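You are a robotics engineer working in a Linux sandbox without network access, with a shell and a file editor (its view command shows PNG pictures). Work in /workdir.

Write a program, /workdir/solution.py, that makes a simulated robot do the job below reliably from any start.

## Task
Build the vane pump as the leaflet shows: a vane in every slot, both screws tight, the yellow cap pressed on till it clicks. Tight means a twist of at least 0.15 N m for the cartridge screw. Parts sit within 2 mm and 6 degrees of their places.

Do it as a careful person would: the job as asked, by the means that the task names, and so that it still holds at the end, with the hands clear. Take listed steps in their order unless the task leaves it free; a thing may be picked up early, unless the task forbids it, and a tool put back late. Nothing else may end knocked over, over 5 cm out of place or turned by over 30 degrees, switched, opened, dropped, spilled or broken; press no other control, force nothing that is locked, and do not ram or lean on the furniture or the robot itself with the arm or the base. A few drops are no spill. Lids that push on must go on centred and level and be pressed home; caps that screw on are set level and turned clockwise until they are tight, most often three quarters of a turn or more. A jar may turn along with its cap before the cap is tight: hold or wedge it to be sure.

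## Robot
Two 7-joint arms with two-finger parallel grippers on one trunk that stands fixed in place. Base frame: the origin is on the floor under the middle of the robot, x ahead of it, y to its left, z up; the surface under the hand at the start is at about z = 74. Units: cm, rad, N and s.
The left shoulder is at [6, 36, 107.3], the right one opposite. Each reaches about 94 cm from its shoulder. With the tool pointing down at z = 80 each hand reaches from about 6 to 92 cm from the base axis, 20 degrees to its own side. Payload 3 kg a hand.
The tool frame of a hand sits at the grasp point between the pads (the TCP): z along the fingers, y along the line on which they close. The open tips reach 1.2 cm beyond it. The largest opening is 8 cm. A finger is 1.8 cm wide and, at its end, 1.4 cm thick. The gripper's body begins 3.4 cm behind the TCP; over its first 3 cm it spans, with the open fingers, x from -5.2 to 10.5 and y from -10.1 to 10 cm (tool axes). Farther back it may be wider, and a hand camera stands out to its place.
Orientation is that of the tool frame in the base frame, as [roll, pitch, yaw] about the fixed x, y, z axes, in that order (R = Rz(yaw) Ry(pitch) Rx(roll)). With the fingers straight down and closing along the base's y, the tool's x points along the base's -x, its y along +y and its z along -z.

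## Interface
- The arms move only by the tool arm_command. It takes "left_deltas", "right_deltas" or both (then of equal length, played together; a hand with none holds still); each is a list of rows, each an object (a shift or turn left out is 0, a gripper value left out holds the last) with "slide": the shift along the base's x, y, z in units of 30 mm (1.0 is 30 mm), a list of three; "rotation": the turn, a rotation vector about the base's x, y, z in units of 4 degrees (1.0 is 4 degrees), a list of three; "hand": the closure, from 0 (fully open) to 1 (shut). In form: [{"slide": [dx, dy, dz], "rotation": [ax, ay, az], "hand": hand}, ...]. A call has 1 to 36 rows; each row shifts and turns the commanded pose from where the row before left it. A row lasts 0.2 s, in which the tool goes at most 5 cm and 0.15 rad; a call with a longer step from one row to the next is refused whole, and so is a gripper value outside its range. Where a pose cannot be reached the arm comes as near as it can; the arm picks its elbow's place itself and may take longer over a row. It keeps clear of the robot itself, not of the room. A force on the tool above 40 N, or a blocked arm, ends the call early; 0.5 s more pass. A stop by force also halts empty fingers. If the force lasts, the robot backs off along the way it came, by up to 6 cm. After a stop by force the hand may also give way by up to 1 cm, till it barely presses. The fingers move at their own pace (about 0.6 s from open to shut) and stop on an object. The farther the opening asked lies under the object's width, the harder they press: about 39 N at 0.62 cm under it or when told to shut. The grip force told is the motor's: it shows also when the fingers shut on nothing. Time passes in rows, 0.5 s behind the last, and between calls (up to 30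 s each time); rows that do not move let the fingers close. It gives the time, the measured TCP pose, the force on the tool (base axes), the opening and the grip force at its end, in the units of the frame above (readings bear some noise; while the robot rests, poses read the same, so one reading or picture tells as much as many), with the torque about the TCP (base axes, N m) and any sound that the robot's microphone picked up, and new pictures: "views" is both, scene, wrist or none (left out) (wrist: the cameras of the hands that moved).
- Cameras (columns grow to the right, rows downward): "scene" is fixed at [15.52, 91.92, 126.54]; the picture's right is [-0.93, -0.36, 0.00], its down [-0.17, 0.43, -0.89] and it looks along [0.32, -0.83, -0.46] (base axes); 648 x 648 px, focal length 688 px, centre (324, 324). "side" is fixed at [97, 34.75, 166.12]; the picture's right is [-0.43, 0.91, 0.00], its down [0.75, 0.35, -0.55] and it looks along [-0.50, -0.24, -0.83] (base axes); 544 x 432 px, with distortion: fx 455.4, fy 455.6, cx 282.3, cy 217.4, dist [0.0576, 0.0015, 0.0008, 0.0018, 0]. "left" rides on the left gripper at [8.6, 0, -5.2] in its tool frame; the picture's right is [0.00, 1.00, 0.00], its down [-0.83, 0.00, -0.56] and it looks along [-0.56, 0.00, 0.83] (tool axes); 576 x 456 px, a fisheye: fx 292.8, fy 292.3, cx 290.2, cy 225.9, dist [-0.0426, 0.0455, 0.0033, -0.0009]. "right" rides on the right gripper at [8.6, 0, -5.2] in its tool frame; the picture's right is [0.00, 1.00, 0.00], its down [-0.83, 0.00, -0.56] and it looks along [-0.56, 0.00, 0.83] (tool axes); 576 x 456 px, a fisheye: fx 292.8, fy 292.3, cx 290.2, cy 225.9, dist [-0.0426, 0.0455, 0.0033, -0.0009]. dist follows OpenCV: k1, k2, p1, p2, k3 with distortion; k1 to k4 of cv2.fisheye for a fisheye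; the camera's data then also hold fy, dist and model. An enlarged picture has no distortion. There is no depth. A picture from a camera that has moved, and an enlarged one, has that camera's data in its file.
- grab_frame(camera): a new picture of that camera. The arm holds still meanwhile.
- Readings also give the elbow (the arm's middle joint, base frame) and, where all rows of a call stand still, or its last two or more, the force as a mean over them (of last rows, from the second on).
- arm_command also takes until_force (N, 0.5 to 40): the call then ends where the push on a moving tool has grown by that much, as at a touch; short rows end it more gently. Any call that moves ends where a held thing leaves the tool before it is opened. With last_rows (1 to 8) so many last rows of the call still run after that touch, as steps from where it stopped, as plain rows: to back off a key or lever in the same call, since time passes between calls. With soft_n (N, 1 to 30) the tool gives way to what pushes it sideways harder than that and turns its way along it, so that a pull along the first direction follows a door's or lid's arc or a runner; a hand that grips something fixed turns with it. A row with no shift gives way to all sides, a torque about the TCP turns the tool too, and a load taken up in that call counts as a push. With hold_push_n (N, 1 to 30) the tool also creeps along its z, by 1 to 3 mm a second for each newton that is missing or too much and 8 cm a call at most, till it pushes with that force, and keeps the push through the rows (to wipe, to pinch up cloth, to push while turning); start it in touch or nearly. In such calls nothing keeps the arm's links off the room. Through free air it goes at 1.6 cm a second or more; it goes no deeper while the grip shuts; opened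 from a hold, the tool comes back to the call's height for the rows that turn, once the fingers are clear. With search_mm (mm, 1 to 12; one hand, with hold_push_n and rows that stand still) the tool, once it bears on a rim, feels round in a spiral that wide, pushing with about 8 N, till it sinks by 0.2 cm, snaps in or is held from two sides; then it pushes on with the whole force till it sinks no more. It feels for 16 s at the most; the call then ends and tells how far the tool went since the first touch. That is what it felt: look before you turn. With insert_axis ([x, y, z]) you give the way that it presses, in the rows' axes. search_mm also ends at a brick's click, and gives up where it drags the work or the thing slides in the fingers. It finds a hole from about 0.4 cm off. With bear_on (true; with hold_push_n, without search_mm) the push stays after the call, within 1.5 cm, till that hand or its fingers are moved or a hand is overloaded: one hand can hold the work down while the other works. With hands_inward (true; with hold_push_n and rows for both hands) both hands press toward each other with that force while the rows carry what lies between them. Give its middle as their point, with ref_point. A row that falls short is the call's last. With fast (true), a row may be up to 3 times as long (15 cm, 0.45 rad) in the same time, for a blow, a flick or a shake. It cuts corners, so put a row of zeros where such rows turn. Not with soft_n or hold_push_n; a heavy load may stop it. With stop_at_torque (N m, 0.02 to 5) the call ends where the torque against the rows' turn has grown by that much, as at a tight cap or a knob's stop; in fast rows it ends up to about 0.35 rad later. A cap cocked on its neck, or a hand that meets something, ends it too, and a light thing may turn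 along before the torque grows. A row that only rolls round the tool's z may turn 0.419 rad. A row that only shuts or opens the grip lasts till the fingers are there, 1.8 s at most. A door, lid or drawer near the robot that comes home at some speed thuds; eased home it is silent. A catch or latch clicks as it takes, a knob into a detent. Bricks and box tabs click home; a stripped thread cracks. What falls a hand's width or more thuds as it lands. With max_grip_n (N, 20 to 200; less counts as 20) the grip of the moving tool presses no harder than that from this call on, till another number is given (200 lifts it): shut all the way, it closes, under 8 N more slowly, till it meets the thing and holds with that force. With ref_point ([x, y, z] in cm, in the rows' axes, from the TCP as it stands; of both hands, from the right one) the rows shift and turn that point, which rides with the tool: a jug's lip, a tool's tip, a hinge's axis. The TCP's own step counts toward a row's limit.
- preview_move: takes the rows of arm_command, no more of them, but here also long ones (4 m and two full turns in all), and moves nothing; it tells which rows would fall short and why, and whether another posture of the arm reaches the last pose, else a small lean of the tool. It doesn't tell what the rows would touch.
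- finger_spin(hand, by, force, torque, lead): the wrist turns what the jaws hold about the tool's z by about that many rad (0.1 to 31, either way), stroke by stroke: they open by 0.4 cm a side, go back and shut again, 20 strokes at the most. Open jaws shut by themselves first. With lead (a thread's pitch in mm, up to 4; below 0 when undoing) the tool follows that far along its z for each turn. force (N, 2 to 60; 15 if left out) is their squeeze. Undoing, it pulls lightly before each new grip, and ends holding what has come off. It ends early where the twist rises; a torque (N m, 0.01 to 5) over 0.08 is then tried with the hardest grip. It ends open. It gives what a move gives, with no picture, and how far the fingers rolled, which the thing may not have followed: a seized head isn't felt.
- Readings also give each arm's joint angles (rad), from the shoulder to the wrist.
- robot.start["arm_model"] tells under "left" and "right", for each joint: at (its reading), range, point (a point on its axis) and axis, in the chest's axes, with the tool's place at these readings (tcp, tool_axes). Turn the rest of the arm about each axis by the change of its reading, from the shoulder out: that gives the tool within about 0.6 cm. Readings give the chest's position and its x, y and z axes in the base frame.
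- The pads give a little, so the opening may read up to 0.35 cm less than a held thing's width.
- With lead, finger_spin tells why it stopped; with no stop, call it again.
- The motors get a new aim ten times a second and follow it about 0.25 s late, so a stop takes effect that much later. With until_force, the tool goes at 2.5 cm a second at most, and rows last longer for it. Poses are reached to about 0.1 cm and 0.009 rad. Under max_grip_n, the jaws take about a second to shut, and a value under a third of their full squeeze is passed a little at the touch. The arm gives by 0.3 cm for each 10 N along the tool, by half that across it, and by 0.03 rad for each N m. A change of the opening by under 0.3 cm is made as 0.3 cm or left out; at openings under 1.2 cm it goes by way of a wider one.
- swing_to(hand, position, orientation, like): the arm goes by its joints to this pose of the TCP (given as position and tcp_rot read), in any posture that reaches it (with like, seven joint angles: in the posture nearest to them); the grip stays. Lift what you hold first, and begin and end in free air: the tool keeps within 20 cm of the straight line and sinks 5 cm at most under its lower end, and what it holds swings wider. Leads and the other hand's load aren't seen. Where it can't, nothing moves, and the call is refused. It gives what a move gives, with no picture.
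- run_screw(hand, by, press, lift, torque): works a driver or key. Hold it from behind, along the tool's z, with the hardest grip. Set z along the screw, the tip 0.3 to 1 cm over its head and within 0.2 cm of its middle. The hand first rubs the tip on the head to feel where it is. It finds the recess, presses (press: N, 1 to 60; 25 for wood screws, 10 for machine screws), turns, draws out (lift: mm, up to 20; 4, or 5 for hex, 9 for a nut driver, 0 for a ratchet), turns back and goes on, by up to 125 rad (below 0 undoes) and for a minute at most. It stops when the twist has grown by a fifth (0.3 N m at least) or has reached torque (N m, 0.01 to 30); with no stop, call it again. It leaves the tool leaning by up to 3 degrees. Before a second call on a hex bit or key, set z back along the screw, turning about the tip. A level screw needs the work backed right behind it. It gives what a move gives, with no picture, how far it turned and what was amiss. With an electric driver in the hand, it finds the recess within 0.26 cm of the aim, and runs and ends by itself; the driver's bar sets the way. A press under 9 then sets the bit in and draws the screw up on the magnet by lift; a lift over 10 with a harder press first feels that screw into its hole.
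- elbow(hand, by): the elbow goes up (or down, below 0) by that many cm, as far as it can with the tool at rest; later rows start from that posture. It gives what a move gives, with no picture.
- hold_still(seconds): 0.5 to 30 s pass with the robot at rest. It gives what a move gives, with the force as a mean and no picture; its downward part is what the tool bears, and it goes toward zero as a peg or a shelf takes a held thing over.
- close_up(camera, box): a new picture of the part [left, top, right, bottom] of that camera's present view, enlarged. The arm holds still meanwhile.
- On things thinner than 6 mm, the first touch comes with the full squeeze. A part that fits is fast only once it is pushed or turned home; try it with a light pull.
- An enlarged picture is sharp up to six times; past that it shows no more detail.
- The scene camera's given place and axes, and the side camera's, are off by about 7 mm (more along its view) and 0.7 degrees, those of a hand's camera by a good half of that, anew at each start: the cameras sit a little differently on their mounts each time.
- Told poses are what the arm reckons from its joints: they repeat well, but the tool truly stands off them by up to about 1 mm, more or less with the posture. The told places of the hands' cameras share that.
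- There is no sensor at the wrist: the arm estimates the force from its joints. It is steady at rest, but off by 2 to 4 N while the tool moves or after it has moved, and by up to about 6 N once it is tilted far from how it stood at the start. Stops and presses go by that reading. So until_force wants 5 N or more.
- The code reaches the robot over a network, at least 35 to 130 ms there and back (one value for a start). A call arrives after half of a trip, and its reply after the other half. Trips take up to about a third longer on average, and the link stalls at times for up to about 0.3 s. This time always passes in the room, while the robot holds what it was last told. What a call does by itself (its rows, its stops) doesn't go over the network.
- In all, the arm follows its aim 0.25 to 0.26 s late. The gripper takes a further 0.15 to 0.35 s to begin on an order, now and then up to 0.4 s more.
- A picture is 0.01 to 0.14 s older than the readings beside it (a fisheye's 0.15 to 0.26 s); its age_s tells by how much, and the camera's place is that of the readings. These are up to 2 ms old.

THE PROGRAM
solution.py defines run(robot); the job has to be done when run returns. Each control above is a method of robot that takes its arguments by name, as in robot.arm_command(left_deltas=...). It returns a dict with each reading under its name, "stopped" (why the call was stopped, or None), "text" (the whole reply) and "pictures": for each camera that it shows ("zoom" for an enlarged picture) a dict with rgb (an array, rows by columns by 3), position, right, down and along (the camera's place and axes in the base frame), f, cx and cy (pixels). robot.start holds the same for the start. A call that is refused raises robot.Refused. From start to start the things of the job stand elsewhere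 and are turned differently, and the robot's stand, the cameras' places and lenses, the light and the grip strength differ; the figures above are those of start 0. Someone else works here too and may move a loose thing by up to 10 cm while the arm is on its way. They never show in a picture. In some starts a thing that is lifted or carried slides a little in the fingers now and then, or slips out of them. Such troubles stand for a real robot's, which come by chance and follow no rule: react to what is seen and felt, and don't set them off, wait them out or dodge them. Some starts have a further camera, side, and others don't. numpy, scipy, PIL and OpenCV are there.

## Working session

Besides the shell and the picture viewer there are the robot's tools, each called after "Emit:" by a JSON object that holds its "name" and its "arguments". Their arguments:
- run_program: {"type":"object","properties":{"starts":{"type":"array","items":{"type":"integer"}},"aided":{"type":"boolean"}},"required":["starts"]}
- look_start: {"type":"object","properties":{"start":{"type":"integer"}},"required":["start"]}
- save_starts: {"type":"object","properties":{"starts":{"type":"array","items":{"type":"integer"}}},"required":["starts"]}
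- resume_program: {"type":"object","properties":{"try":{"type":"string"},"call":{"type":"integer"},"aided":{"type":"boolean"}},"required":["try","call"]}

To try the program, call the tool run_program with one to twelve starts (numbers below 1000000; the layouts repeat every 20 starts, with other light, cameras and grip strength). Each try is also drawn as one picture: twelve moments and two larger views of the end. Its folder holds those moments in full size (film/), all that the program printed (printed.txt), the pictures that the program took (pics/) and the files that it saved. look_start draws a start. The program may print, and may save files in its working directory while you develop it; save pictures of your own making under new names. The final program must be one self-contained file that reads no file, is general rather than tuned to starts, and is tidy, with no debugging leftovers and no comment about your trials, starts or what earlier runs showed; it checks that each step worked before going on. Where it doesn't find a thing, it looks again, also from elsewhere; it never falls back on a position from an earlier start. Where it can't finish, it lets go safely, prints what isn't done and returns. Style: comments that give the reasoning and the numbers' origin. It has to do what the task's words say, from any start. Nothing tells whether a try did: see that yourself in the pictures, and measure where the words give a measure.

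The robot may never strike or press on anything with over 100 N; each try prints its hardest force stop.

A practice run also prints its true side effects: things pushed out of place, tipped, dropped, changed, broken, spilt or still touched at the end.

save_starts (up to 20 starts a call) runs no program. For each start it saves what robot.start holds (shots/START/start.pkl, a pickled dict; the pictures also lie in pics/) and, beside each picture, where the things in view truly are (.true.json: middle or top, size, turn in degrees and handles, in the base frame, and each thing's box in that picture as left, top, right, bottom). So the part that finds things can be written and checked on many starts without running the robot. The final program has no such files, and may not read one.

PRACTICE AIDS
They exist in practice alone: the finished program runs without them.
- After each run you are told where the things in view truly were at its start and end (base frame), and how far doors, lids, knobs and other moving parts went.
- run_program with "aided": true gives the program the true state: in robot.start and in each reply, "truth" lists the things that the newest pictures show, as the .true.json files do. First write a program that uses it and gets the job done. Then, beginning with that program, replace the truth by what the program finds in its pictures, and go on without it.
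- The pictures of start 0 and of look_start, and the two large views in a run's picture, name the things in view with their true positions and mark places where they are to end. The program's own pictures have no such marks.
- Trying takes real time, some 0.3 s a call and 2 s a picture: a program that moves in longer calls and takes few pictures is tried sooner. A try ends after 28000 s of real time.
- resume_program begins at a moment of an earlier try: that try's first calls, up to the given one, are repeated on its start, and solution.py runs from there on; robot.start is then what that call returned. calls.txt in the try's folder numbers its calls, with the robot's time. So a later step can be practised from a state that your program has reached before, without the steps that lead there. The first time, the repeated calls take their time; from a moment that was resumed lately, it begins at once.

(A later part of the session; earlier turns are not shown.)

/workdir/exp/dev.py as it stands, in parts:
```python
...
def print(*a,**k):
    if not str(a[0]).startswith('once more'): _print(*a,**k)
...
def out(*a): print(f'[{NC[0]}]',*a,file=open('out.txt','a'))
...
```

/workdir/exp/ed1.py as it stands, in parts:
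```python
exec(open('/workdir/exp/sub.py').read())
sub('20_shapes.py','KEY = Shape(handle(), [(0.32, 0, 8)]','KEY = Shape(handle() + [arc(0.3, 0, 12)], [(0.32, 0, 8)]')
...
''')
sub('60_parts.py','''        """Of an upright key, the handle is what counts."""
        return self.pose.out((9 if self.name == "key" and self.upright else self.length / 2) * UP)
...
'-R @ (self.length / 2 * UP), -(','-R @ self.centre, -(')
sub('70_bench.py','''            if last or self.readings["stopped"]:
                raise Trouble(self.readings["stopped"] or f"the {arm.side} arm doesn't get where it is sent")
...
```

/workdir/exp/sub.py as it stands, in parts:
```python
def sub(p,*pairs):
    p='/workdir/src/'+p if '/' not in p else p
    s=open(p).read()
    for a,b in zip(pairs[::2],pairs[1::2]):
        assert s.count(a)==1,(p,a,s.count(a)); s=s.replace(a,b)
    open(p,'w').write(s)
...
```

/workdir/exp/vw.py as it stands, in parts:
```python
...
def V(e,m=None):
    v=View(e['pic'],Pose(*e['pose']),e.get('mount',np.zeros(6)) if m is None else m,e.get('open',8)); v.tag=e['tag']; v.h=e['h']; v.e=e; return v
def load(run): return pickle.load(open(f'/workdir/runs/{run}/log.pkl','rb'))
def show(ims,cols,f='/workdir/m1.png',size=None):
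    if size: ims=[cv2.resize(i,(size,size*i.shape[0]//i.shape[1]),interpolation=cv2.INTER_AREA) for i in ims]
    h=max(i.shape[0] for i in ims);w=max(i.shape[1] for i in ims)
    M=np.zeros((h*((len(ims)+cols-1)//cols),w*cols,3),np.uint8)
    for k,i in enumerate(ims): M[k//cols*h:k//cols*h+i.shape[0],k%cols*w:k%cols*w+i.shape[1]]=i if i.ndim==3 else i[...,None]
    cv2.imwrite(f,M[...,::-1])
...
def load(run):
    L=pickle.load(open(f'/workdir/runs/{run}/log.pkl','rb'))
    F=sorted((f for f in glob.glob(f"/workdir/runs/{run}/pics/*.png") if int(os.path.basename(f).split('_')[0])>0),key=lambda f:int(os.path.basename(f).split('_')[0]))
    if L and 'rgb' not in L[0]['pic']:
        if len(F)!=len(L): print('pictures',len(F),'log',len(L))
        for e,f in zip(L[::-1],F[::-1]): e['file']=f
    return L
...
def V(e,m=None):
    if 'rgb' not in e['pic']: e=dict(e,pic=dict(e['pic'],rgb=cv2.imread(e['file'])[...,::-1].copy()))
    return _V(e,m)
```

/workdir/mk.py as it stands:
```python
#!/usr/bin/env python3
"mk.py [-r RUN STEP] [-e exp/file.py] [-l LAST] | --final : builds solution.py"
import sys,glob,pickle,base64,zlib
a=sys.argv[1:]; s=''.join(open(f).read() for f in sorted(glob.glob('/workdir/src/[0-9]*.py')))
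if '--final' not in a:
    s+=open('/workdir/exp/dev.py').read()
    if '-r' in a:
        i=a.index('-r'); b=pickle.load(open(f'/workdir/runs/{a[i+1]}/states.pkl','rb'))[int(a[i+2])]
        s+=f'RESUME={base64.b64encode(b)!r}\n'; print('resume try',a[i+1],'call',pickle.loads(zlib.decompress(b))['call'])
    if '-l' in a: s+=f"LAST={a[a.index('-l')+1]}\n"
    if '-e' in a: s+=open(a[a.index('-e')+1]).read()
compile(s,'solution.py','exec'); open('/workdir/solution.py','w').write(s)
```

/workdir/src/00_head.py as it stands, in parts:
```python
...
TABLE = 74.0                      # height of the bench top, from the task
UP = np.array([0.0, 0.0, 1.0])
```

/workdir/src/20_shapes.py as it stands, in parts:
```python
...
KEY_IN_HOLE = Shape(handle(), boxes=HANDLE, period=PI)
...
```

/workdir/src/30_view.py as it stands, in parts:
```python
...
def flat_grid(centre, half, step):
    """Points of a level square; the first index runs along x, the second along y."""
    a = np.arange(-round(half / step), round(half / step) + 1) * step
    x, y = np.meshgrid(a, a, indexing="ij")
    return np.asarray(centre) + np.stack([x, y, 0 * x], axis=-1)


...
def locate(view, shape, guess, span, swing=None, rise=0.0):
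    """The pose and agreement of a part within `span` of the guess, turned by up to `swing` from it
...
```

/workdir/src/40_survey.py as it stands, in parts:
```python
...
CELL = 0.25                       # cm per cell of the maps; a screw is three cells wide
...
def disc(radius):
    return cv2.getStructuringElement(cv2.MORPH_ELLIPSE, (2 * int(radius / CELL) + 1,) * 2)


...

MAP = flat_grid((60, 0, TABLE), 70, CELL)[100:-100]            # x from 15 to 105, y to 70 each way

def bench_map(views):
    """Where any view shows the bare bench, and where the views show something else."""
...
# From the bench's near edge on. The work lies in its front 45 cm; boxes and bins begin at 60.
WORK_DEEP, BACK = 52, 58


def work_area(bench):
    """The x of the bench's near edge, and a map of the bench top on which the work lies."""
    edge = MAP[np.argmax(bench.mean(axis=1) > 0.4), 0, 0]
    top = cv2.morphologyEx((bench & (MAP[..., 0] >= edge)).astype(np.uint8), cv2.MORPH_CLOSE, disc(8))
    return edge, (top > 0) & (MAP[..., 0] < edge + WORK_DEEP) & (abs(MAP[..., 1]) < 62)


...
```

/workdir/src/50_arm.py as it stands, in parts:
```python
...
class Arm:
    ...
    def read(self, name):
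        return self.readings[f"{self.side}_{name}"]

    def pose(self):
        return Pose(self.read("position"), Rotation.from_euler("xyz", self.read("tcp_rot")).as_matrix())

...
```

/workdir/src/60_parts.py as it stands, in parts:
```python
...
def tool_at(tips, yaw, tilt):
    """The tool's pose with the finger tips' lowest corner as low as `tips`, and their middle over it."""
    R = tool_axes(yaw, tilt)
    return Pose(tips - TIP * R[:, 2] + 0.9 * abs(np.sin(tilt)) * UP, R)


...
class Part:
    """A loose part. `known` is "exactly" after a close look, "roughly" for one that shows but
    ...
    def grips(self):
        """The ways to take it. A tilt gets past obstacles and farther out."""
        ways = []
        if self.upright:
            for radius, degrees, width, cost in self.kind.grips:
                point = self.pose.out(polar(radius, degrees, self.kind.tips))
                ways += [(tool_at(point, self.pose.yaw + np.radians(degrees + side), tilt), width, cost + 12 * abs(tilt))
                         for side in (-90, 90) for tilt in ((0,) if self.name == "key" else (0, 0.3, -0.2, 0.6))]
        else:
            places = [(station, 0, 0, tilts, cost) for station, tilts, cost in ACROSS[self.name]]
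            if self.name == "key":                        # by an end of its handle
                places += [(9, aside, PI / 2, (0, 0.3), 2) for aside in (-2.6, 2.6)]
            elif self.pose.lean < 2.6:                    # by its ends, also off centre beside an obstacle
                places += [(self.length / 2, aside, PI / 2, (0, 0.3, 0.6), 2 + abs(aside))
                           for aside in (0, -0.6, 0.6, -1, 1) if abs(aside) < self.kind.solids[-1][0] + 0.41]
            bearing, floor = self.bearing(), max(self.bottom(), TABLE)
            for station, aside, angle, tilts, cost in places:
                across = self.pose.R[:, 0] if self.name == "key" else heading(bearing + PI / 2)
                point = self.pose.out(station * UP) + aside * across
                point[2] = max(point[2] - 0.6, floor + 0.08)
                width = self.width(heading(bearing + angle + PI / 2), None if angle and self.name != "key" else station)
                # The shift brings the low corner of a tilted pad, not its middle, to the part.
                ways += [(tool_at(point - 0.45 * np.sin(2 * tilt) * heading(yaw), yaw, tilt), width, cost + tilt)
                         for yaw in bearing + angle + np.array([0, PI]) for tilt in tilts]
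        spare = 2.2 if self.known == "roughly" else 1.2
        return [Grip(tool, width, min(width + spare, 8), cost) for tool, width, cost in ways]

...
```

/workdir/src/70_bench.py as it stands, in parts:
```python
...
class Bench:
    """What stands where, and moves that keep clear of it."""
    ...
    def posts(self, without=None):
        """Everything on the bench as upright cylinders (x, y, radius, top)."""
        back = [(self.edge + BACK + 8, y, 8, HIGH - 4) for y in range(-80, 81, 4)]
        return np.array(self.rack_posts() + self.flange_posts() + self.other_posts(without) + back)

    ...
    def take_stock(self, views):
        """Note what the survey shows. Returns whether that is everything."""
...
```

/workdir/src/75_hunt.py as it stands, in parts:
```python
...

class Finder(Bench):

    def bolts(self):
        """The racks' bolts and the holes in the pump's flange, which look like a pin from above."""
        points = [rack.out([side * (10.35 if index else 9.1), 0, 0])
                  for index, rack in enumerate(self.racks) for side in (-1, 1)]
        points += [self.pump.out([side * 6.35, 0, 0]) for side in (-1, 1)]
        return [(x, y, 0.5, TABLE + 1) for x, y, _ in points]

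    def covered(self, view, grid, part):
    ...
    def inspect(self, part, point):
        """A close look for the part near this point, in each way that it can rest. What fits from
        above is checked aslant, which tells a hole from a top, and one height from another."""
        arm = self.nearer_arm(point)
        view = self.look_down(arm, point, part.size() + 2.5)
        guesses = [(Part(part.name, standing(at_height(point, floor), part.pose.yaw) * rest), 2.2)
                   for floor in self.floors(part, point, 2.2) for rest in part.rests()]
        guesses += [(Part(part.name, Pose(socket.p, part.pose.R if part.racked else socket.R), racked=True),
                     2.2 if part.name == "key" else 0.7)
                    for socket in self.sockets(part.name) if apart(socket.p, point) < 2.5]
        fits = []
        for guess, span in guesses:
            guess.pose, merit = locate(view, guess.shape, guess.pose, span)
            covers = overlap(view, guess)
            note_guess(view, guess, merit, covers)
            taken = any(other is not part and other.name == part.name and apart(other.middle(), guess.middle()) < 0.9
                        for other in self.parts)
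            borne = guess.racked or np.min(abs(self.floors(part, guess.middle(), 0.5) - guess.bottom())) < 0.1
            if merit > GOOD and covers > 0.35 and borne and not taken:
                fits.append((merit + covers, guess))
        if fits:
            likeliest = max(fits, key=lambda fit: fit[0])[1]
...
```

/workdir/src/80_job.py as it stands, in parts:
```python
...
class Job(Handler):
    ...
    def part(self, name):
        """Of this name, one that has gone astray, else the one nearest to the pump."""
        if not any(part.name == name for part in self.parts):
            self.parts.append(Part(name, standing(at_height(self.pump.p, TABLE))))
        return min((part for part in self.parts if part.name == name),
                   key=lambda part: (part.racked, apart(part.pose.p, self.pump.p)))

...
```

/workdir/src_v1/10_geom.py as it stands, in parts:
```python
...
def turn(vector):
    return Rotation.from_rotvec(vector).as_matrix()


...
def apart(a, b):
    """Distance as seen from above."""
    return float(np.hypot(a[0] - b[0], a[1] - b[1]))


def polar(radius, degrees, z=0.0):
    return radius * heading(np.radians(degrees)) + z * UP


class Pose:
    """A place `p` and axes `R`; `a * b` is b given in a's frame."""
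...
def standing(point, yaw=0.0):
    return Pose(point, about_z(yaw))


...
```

View /workdir/runs/035_start38/film.png

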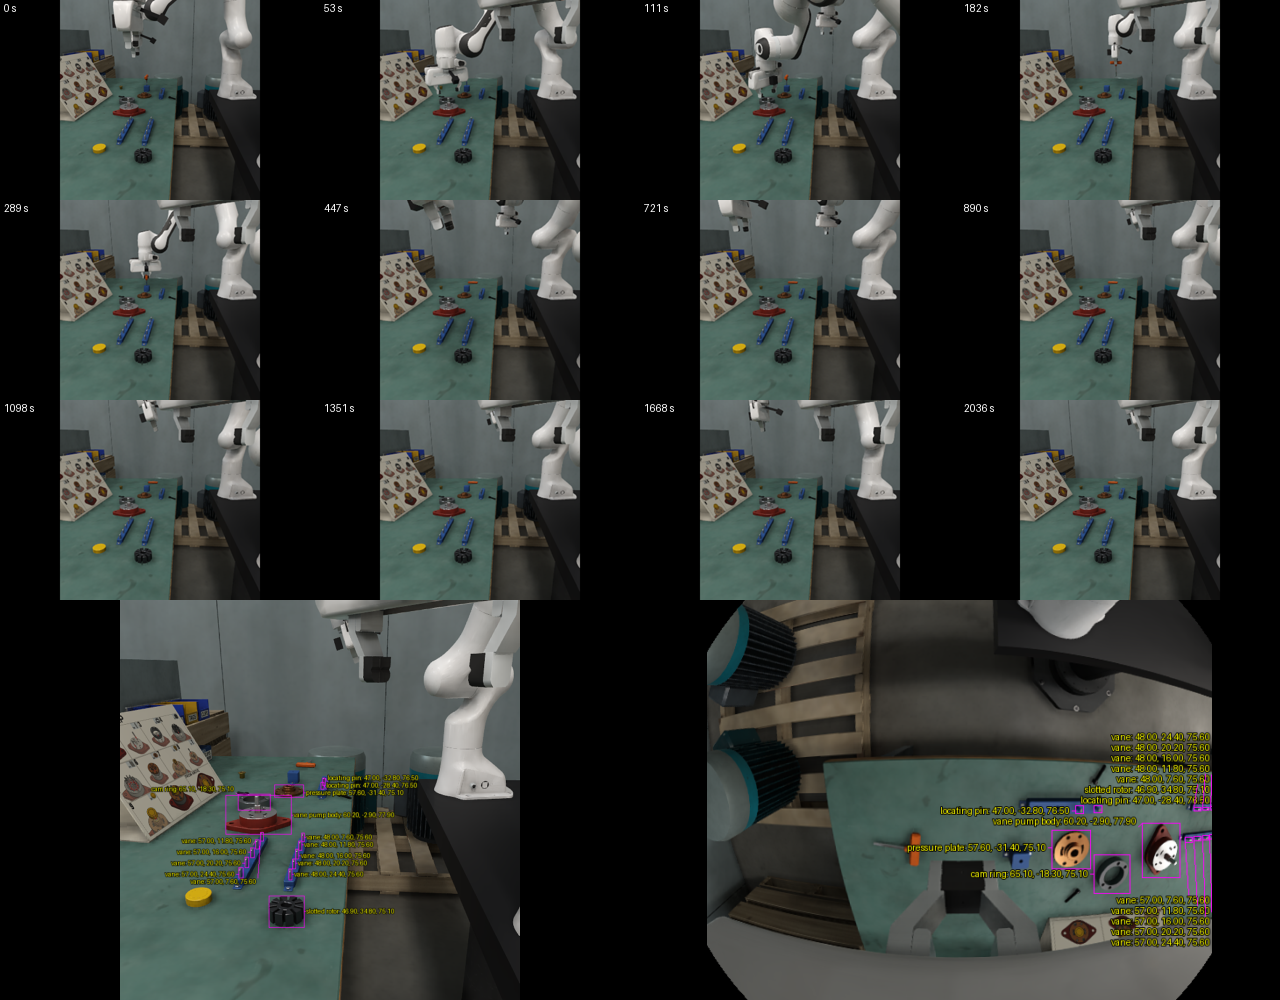

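```bash
cd /workdir; cat exp/vw.py | head -50; cat exp/sub.py; cat exp/pick.py
```

```text
import sys,pickle,glob,time,os
for f in sorted(glob.glob('/workdir/src/[0-9]*.py')): exec(compile(open(f).read(),f,'exec'))
np.set_printoptions(precision=3,suppress=True,linewidth=170)
MR=np.array([-.407,.08,.285,.0048,.0011,.0037])
def V(e,m=None):
    v=View(e['pic'],Pose(*e['pose']),e.get('mount',np.zeros(6)) if m is None else m,e.get('open',8)); v.tag=e['tag']; v.h=e['h']; v.e=e; return v
def load(run): return pickle.load(open(f'/workdir/runs/{run}/log.pkl','rb'))
def show(ims,cols,f='/workdir/m1.png',size=None):
    if size: ims=[cv2.resize(i,(size,size*i.shape[0]//i.shape[1]),interpolation=cv2.INTER_AREA) for i in ims]
    h=max(i.shape[0] for i in ims);w=max(i.shape[1] for i in ims)
    M=np.zeros((h*((len(ims)+cols-1)//cols),w*cols,3),np.uint8)
    for k,i in enumerate(ims): M[k//cols*h:k//cols*h+i.shape[0],k%cols*w:k%cols*w+i.shape[1]]=i if i.ndim==3 else i[...,None]
    cv2.imwrite(f,M[...,::-1])
def draw(v,shape=None,pose=None,txt='',gam=.75,im=None,col=(0,255,0)):
    if im is None: im=(255*(v.rgb/255.)**gam).astype(np.uint8)
    if shape is not None:
        for u in v.project(pose.out(shape.seen(v,pose)[:,:3])): cv2.circle(im,(int(u[0]*16),int(u[1]*16)),20,col,-1,cv2.LINE_AA,4)
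    cv2.putText(im,txt,(5,24),0,.8,(255,255,0),2)
    return im
def load(run):
    L=pickle.load(open(f'/workdir/runs/{run}/log.pkl','rb'))
    F=sorted((f for f in glob.glob(f"/workdir/runs/{run}/pics/*.png") if int(os.path.basename(f).split('_')[0])>0),key=lambda f:int(os.path.basename(f).split('_')[0]))
    if L and 'rgb' not in L[0]['pic']:
        if len(F)!=len(L): print('pictures',len(F),'log',len(L))
        for e,f in zip(L[::-1],F[::-1]): e['file']=f
    return L
_V=V
def V(e,m=None):
    if 'rgb' not in e['pic']: e=dict(e,pic=dict(e['pic'],rgb=cv2.imread(e['file'])[...,::-1].copy()))
    return _V(e,m)
def sub(p,*pairs):
    p='/workdir/src/'+p if '/' not in p else p
    s=open(p).read()
    for a,b in zip(pairs[::2],pairs[1::2]):
        assert s.count(a)==1,(p,a,s.count(a)); s=s.replace(a,b)
    open(p,'w').write(s)
def between(p,a,b,new):
    p='/workdir/src/'+p if '/' not in p else p
    s=open(p).read(); i=s.index(a); j=s.index(b,i+1) if b else len(s); open(p,'w').write(s[:i]+new+s[j:])
#!/usr/bin/env python3
"pick.py COLS SIZE run:n run:n ... [-g|-n]"
exec(open('/workdir/exp/vw.py').read())
import io,contextlib
a=[x for x in sys.argv[1:] if x not in('-g','-n')]; ims=[]
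for x in a[2:]:
    r,n=x.split(':'); r=r if 'start' in r else r.replace('_','_start')
    with contextlib.redirect_stdout(io.StringIO()): L=load(r)
    e=[e for e in L if e['n']<=int(n)][-1]; v=V(e); im=draw(v,txt=f"{r.split('start')[1]}:{e['n']} "+' '.join(f'{f[3]:.2f}' for f in e['fits']))
    for sh,g,p,q in e['fits'] if '-n' not in sys.argv else ():
        if sh in globals():
            if '-g' in sys.argv: draw(v,globals()[sh],Pose(*g),im=im,col=(255,0,0))
            draw(v,globals()[sh],Pose(*p),im=im)
    ims.append(im)
show(ims,int(a[0]),size=int(a[1]))
```

```bash
cd /workdir; cat > exp/w1.py <<'E'
exec(open('/workdir/exp/vw.py').read())
MAP=flat_grid((60,0,TABLE),100,CELL)[200:-200]
ims=[]
for r in ['035_start38','035_start26','035_start28','035_start32','033_start41','033_start44']:
    L=load(r); vs=[V(e) for e in L[:8]]
    bench,other=bench_map(vs)
    edge = MAP[np.argmax(bench.mean(axis=1) > 0.3), 0, 0]
    rows=(MAP[:,0,0]>edge+5)&(MAP[:,0,0]<edge+30)
    ys=MAP[0,:,1][bench[rows].mean(axis=0)>0.3]
    print(r,edge,ys.min(),ys.max(),bench.mean(axis=1).max())
    ims.append(np.dstack([other*255,bench*255,0*bench]).astype(np.uint8))
show(ims,2,size=600)
E
timeout 300 python3 exp/w1.py
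```

```text
035_start38 38.0 -98.5 78.0 0.818976279650437
035_start26 23.0 -97.5 85.5 0.815230961298377
035_start28 33.0 -97.5 81.5 0.8177278401997503
035_start32 48.0 -99.5 83.75 0.8714107365792759
033_start41 33.25 -89.5 90.5 0.8813982521847691
033_start44 22.75 -93.0 88.5 0.8489388264669163
```

View /workdir/m1.png

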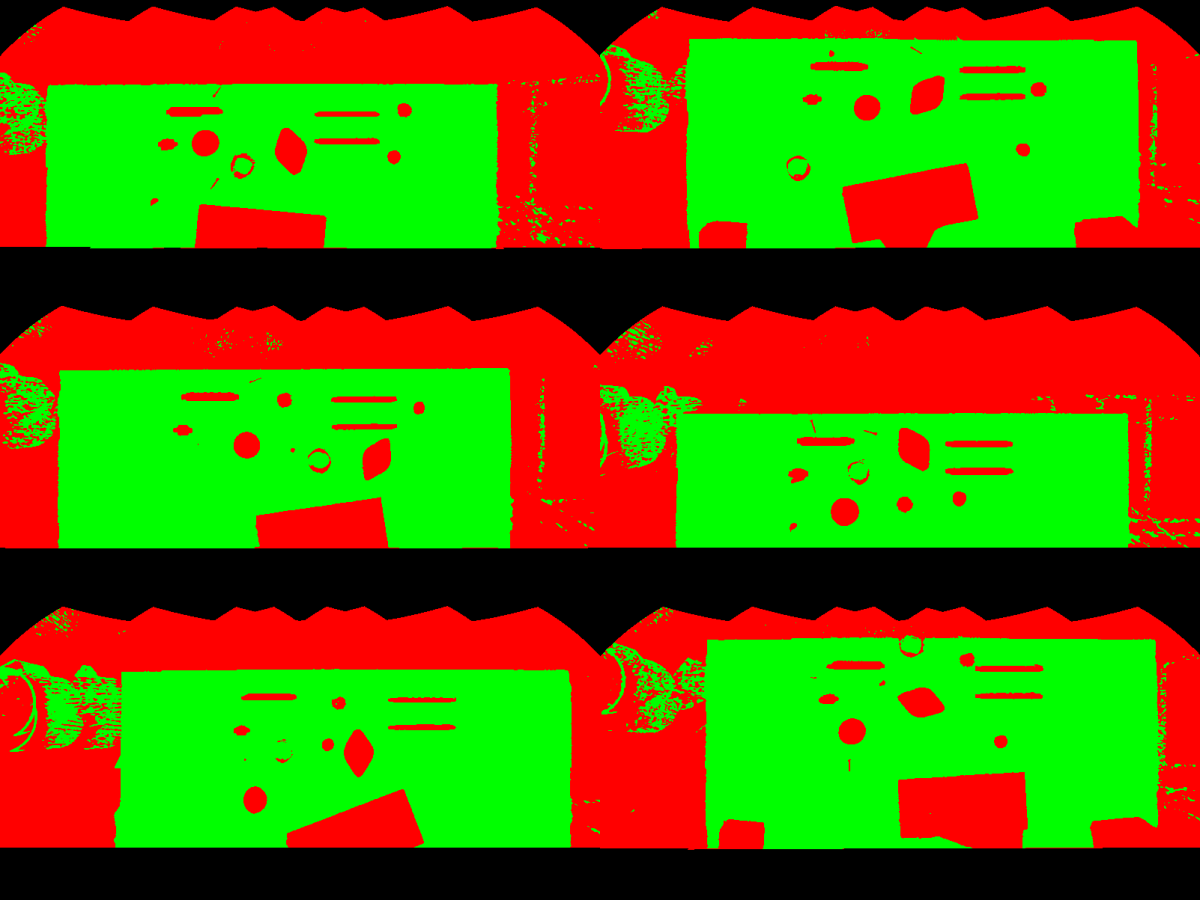

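```bash
cd /workdir
python3 - <<'E'
exec(open('/workdir/exp/sub.py').read())
sub('40_survey.py',
'MAP = flat_grid((60, 0, TABLE), 70, CELL)[100:-100]            # x from 15 to 105, y to 70 each way',
'MAP = flat_grid((60, 0, TABLE), 95, CELL)[200:-200]            # x from 15 to 105, y to 95 each way',
'''WORK_DEEP, BACK = 52, 58
''','''WORK_DEEP, BACK = 52, 58
BENCH_WIDE = 150
''',
'''    edge = MAP[np.argmax(bench.mean(axis=1) > 0.4), 0, 0]
    top = cv2.morphologyEx((bench & (MAP[..., 0] >= edge)).astype(np.uint8), cv2.MORPH_CLOSE, disc(8))
    return edge, (top > 0) & (MAP[..., 0] < edge + WORK_DEEP) & (abs(MAP[..., 1]) < 62)
''','''    x, y = MAP[..., 0], MAP[..., 1]
    middle = y[0, np.argmax(np.convolve(bench.sum(axis=0), np.ones(int(BENCH_WIDE / CELL)), "same"))]
    between = abs(y - middle) < BENCH_WIDE / 2 - 1
    edge = x[np.argmax(bench[:, between[0]].mean(axis=1) > 0.4), 0]
    top = cv2.morphologyEx((bench & (x >= edge)).astype(np.uint8), cv2.MORPH_CLOSE, disc(8))
    return edge, (top > 0) & between & (x < edge + WORK_DEEP)
''')
sub('70_bench.py','for y in range(-80, 81, 4)]','for y in range(-96, 97, 4)]')
sub('60_parts.py',
'''                point = self.pose.out(polar(radius, degrees, self.kind.tips))
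                ways += [(tool_at(point, self.pose.yaw + np.radians(degrees + side), tilt), width, cost + 12 * abs(tilt))
''','''                point = polar(radius, degrees, self.kind.tips)
                ways += [(self.pose * tool_at(point, np.radians(degrees + side), tilt), width, cost + 12 * abs(tilt))
''')
sub('75_hunt.py',
'''class Finder(Bench):
''','''def leant(pose, socket):
    """The key with its handle where `pose` has it and its shaft in the socket. A pin's hole has so much
    play that the handle may fall 1 cm aside; under a third of that is the two arms' disagreement."""
    middle = pose.out(9 * UP)
    axis = middle - socket.out(0.9 * UP) if apart(middle, socket.p) > 0.33 else UP
    R = turn(np.cross(pose.R[:, 2], axis / np.linalg.norm(axis))) @ pose.R
    return Pose(middle - 9 * R[:, 2], R)


class Finder(Bench):
''',
'''        guesses += [(Part(part.name, Pose(socket.p, part.pose.R if part.racked else socket.R), racked=True),
''','''        guesses += [(Part(part.name, standing(socket.p, (part.pose if part.racked else socket).yaw), racked=True),
''',
'''            guess.pose, merit = locate(view, guess.shape, guess.pose, span)
            covers''','''            start = guess.pose
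            guess.pose, merit = locate(view, guess.shape, start, span)
            if guess.shape is KEY_IN_HOLE:
                guess.pose, merit = locate(view, guess.shape, leant(guess.pose, start), 0.4, 0.05)
            covers''')
E
cat > exp/w2.py <<'E'
exec(open('/workdir/exp/vw.py').read())
import re
class R: pass
for r in sys.argv[1:]:
    L=load(r); b=Bench.__new__(Bench); b.pump=None
    m={h:[e['mount'] for e in L if e['h']==h][-1] for h in('left','right')}
    t=time.time(); ok=b.take_stock([V(e,m[e['h']]) for e in L[:8]])
    txt=open(f'runs/{r}/out.txt').read(); old=re.findall(r'(\w+)\((-?[\d.]+),(-?[\d.]+)\)',[l for l in txt.split('\n') if ' stock' in l][-1])
    new=[('body',b.pump.p)]+[('rack',x.p) for x in b.racks]+[(p.name,p.middle()) for p in b.parts]
    d=max(min(apart(p,(float(x),float(y))) for n,p in new if n==k) for k,x,y in old)
    ys=MAP[0,b.area.any(axis=0),1]
    print(r,ok,round(d,2),b.edge,ys.min(),ys.max(),b.leaflet and (b.leaflet.p,round(np.degrees(b.leaflet.yaw))),[l for l in txt.split('\n') if 'leaflet' in l][-1][14:],round(time.time()-t,1),flush=True)
E
(timeout 500 python3 exp/w2.py 033_start{34,35,36,37,38,39} 035_start{26,27,28} > /tmp/a.txt 2>&1 & timeout 500 python3 exp/w2.py 033_start{40,41,42,43,44,45} 035_start32 030_start{29,30,31,33} > /tmp/b.txt 2>&1; wait); cat /tmp/a.txt /tmp/b.txt | cut -c1-170
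```

```text
033_start34 True 0.06 33.0 -63.5 84.0 (array([79., 15., 74.]), -10) [79. 15. 74.] y-10.0 l0.0 7.3
033_start35 True 0.06 23.0 -88.5 59.0 (array([ 69. , -11.5,  74. ]), 10) [ 69.  -11.5  74. ] y10.0 l0.0 6.3
033_start36 True 0.05 43.0 -78.5 69.0 (array([ 89.5, -11.5,  74. ]), 2) [ 89.5 -11.5  74. ] y2.0 l0.0 6.7
033_start37 True 0.06 23.0 -73.5 74.0 (array([69.5,  0. , 74. ]), 10) [69.5  0.  74. ] y10.0 l0.0 6.8
033_start38 True 0.06 38.25 -83.5 64.0 (array([ 80. , -12.5,  74. ]), -6) [ 80.  -12.5  74. ] y-6.0 l0.0 7.0
033_start39 True 0.06 38.25 -73.75 73.75 (array([84.5, -5. , 74. ]), 16) [84.5 -5.  74. ] y16.0 l0.0 6.8
035_start26 True 0.07 23.0 -68.5 79.0 (array([68. ,  1.5, 74. ]), 10) [68.   1.5 74. ] y10.0 l0.0 7.6
035_start27 True 0.06 23.0 -63.5 84.0 (array([68. ,  2.5, 74. ]), 6) [68.   2.5 74. ] y6.0 l0.0 6.7
035_start28 True 0.05 33.0 -78.5 69.0 (array([78.5,  5.5, 74. ]), 8) [78.5  5.5 74. ] y8.0 l0.0 7.2
033_start40 True 0.06 28.0 -63.25 84.25 (array([72.5, 13.5, 74. ]), -10) [72.5 13.5 74. ] y-10.0 l0.0 6.7
033_start41 True 0.05 33.25 -58.5 89.0 (array([80.5, 15. , 74. ]), 22) [80.5 15.  74. ] y22.0 l0.0 6.4
033_start42 True 0.07 28.0 -73.5 74.0 (array([73.,  7., 74.]), 0) [73.  7. 74.] y0.0 l0.0 6.6
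033_start43 True 0.05 22.75 -73.5 74.0 (array([69.,  8., 74.]), -4) [69.  8. 74.] y-4.0 l0.0 6.6
033_start44 True 0.05 23.0 -63.75 83.75 (array([68.5, 20.5, 74. ]), 4) [68.5 20.5 74. ] y4.0 l0.0 6.8
033_start45 True 0.06 48.0 -73.25 74.25 None None 6.8
035_start32 True 0.06 48.0 -73.5 74.0 None None 6.9
030_start29 True 0.05 38.25 -83.25 64.25 (array([ 79., -22.,  74.]), 0) [ 79. -22.  74.] y0.0 l0.0 7.1
030_start30 True 0.06 23.0 -68.5 79.0 (array([70.,  1., 74.]), 4) [70.  1. 74.] y4.0 l0.0 6.7
Traceback (most recent call last):
  File "/workdir/exp/w2.py", line 5, in <module>
    L=load(r); b=Bench.__new__(Bench); b.pump=None
  File "<string>", line 21, in load
FileNotFoundError: [Errno 2] No such file or directory: '/workdir/runs/030_start31/log.pkl'
```

```bash
cd /workdir; python3 - <<'E'
exec(open('/workdir/exp/sub.py').read())
sub('75_hunt.py','if apart(middle, socket.p) > 0.33 else UP','if 0.33 < apart(middle, socket.p) < 1.3 else UP')
E
timeout 250 python3 exp/o8.py 3 vane pin key 2>&1 | tail -8 | cut -c1-200; ./mk.py; cat st.sh
```

```text
Traceback (most recent call last):
  File "/workdir/exp/o8.py", line 11, in <module>
    for name,i in [(x,dict(pin=rng.integers(1,3),vane=rng.integers(5,15),bush=16,screw=17)[x]) for x in sys.argv[2:]]:
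                      ~~~~~~~~~~~~~~~~~~~~~~~~~~~~~~~~~~~~~~~~~~~~~~~~~~~~~~~~~~~~~~~~~~~~^^^
KeyError: 'key'
#!/bin/bash
# st.sh PREFIX [regex] : short log of runs
for r in runs/$1*; do echo "## $r"; grep -v '^\[[0-9]*\]    ' $r/out.txt | grep -E "${2:-TROUBLE|mount|CRASH|Error|END}" | cut -c1-${3:-170}; done
```

```bash
cd /workdir; timeout 250 python3 exp/o8.py 3 vane pin screw bush 2>&1 | tail -8 | cut -c1-200
```

```text
    j=st(r,i); src=j.part(name); j.parts.remove(src); posts=j.posts()
  File "/workdir/exp/o8.py", line 5, in st
    if j.area is None: j.edge,j.area=work_area(j.bare)
                                     ~~~~~~~~~^^^^^^^^
  File "/workdir/src/40_survey.py", line 116, in work_area
    edge = x[np.argmax(bench[:, between[0]].mean(axis=1) > 0.4), 0]
                       ~~~~~^^^^^^^^^^^^^^^
IndexError: boolean index did not match indexed array along axis 1; size of axis is 561 but size of corresponding boolean axis is 761
```

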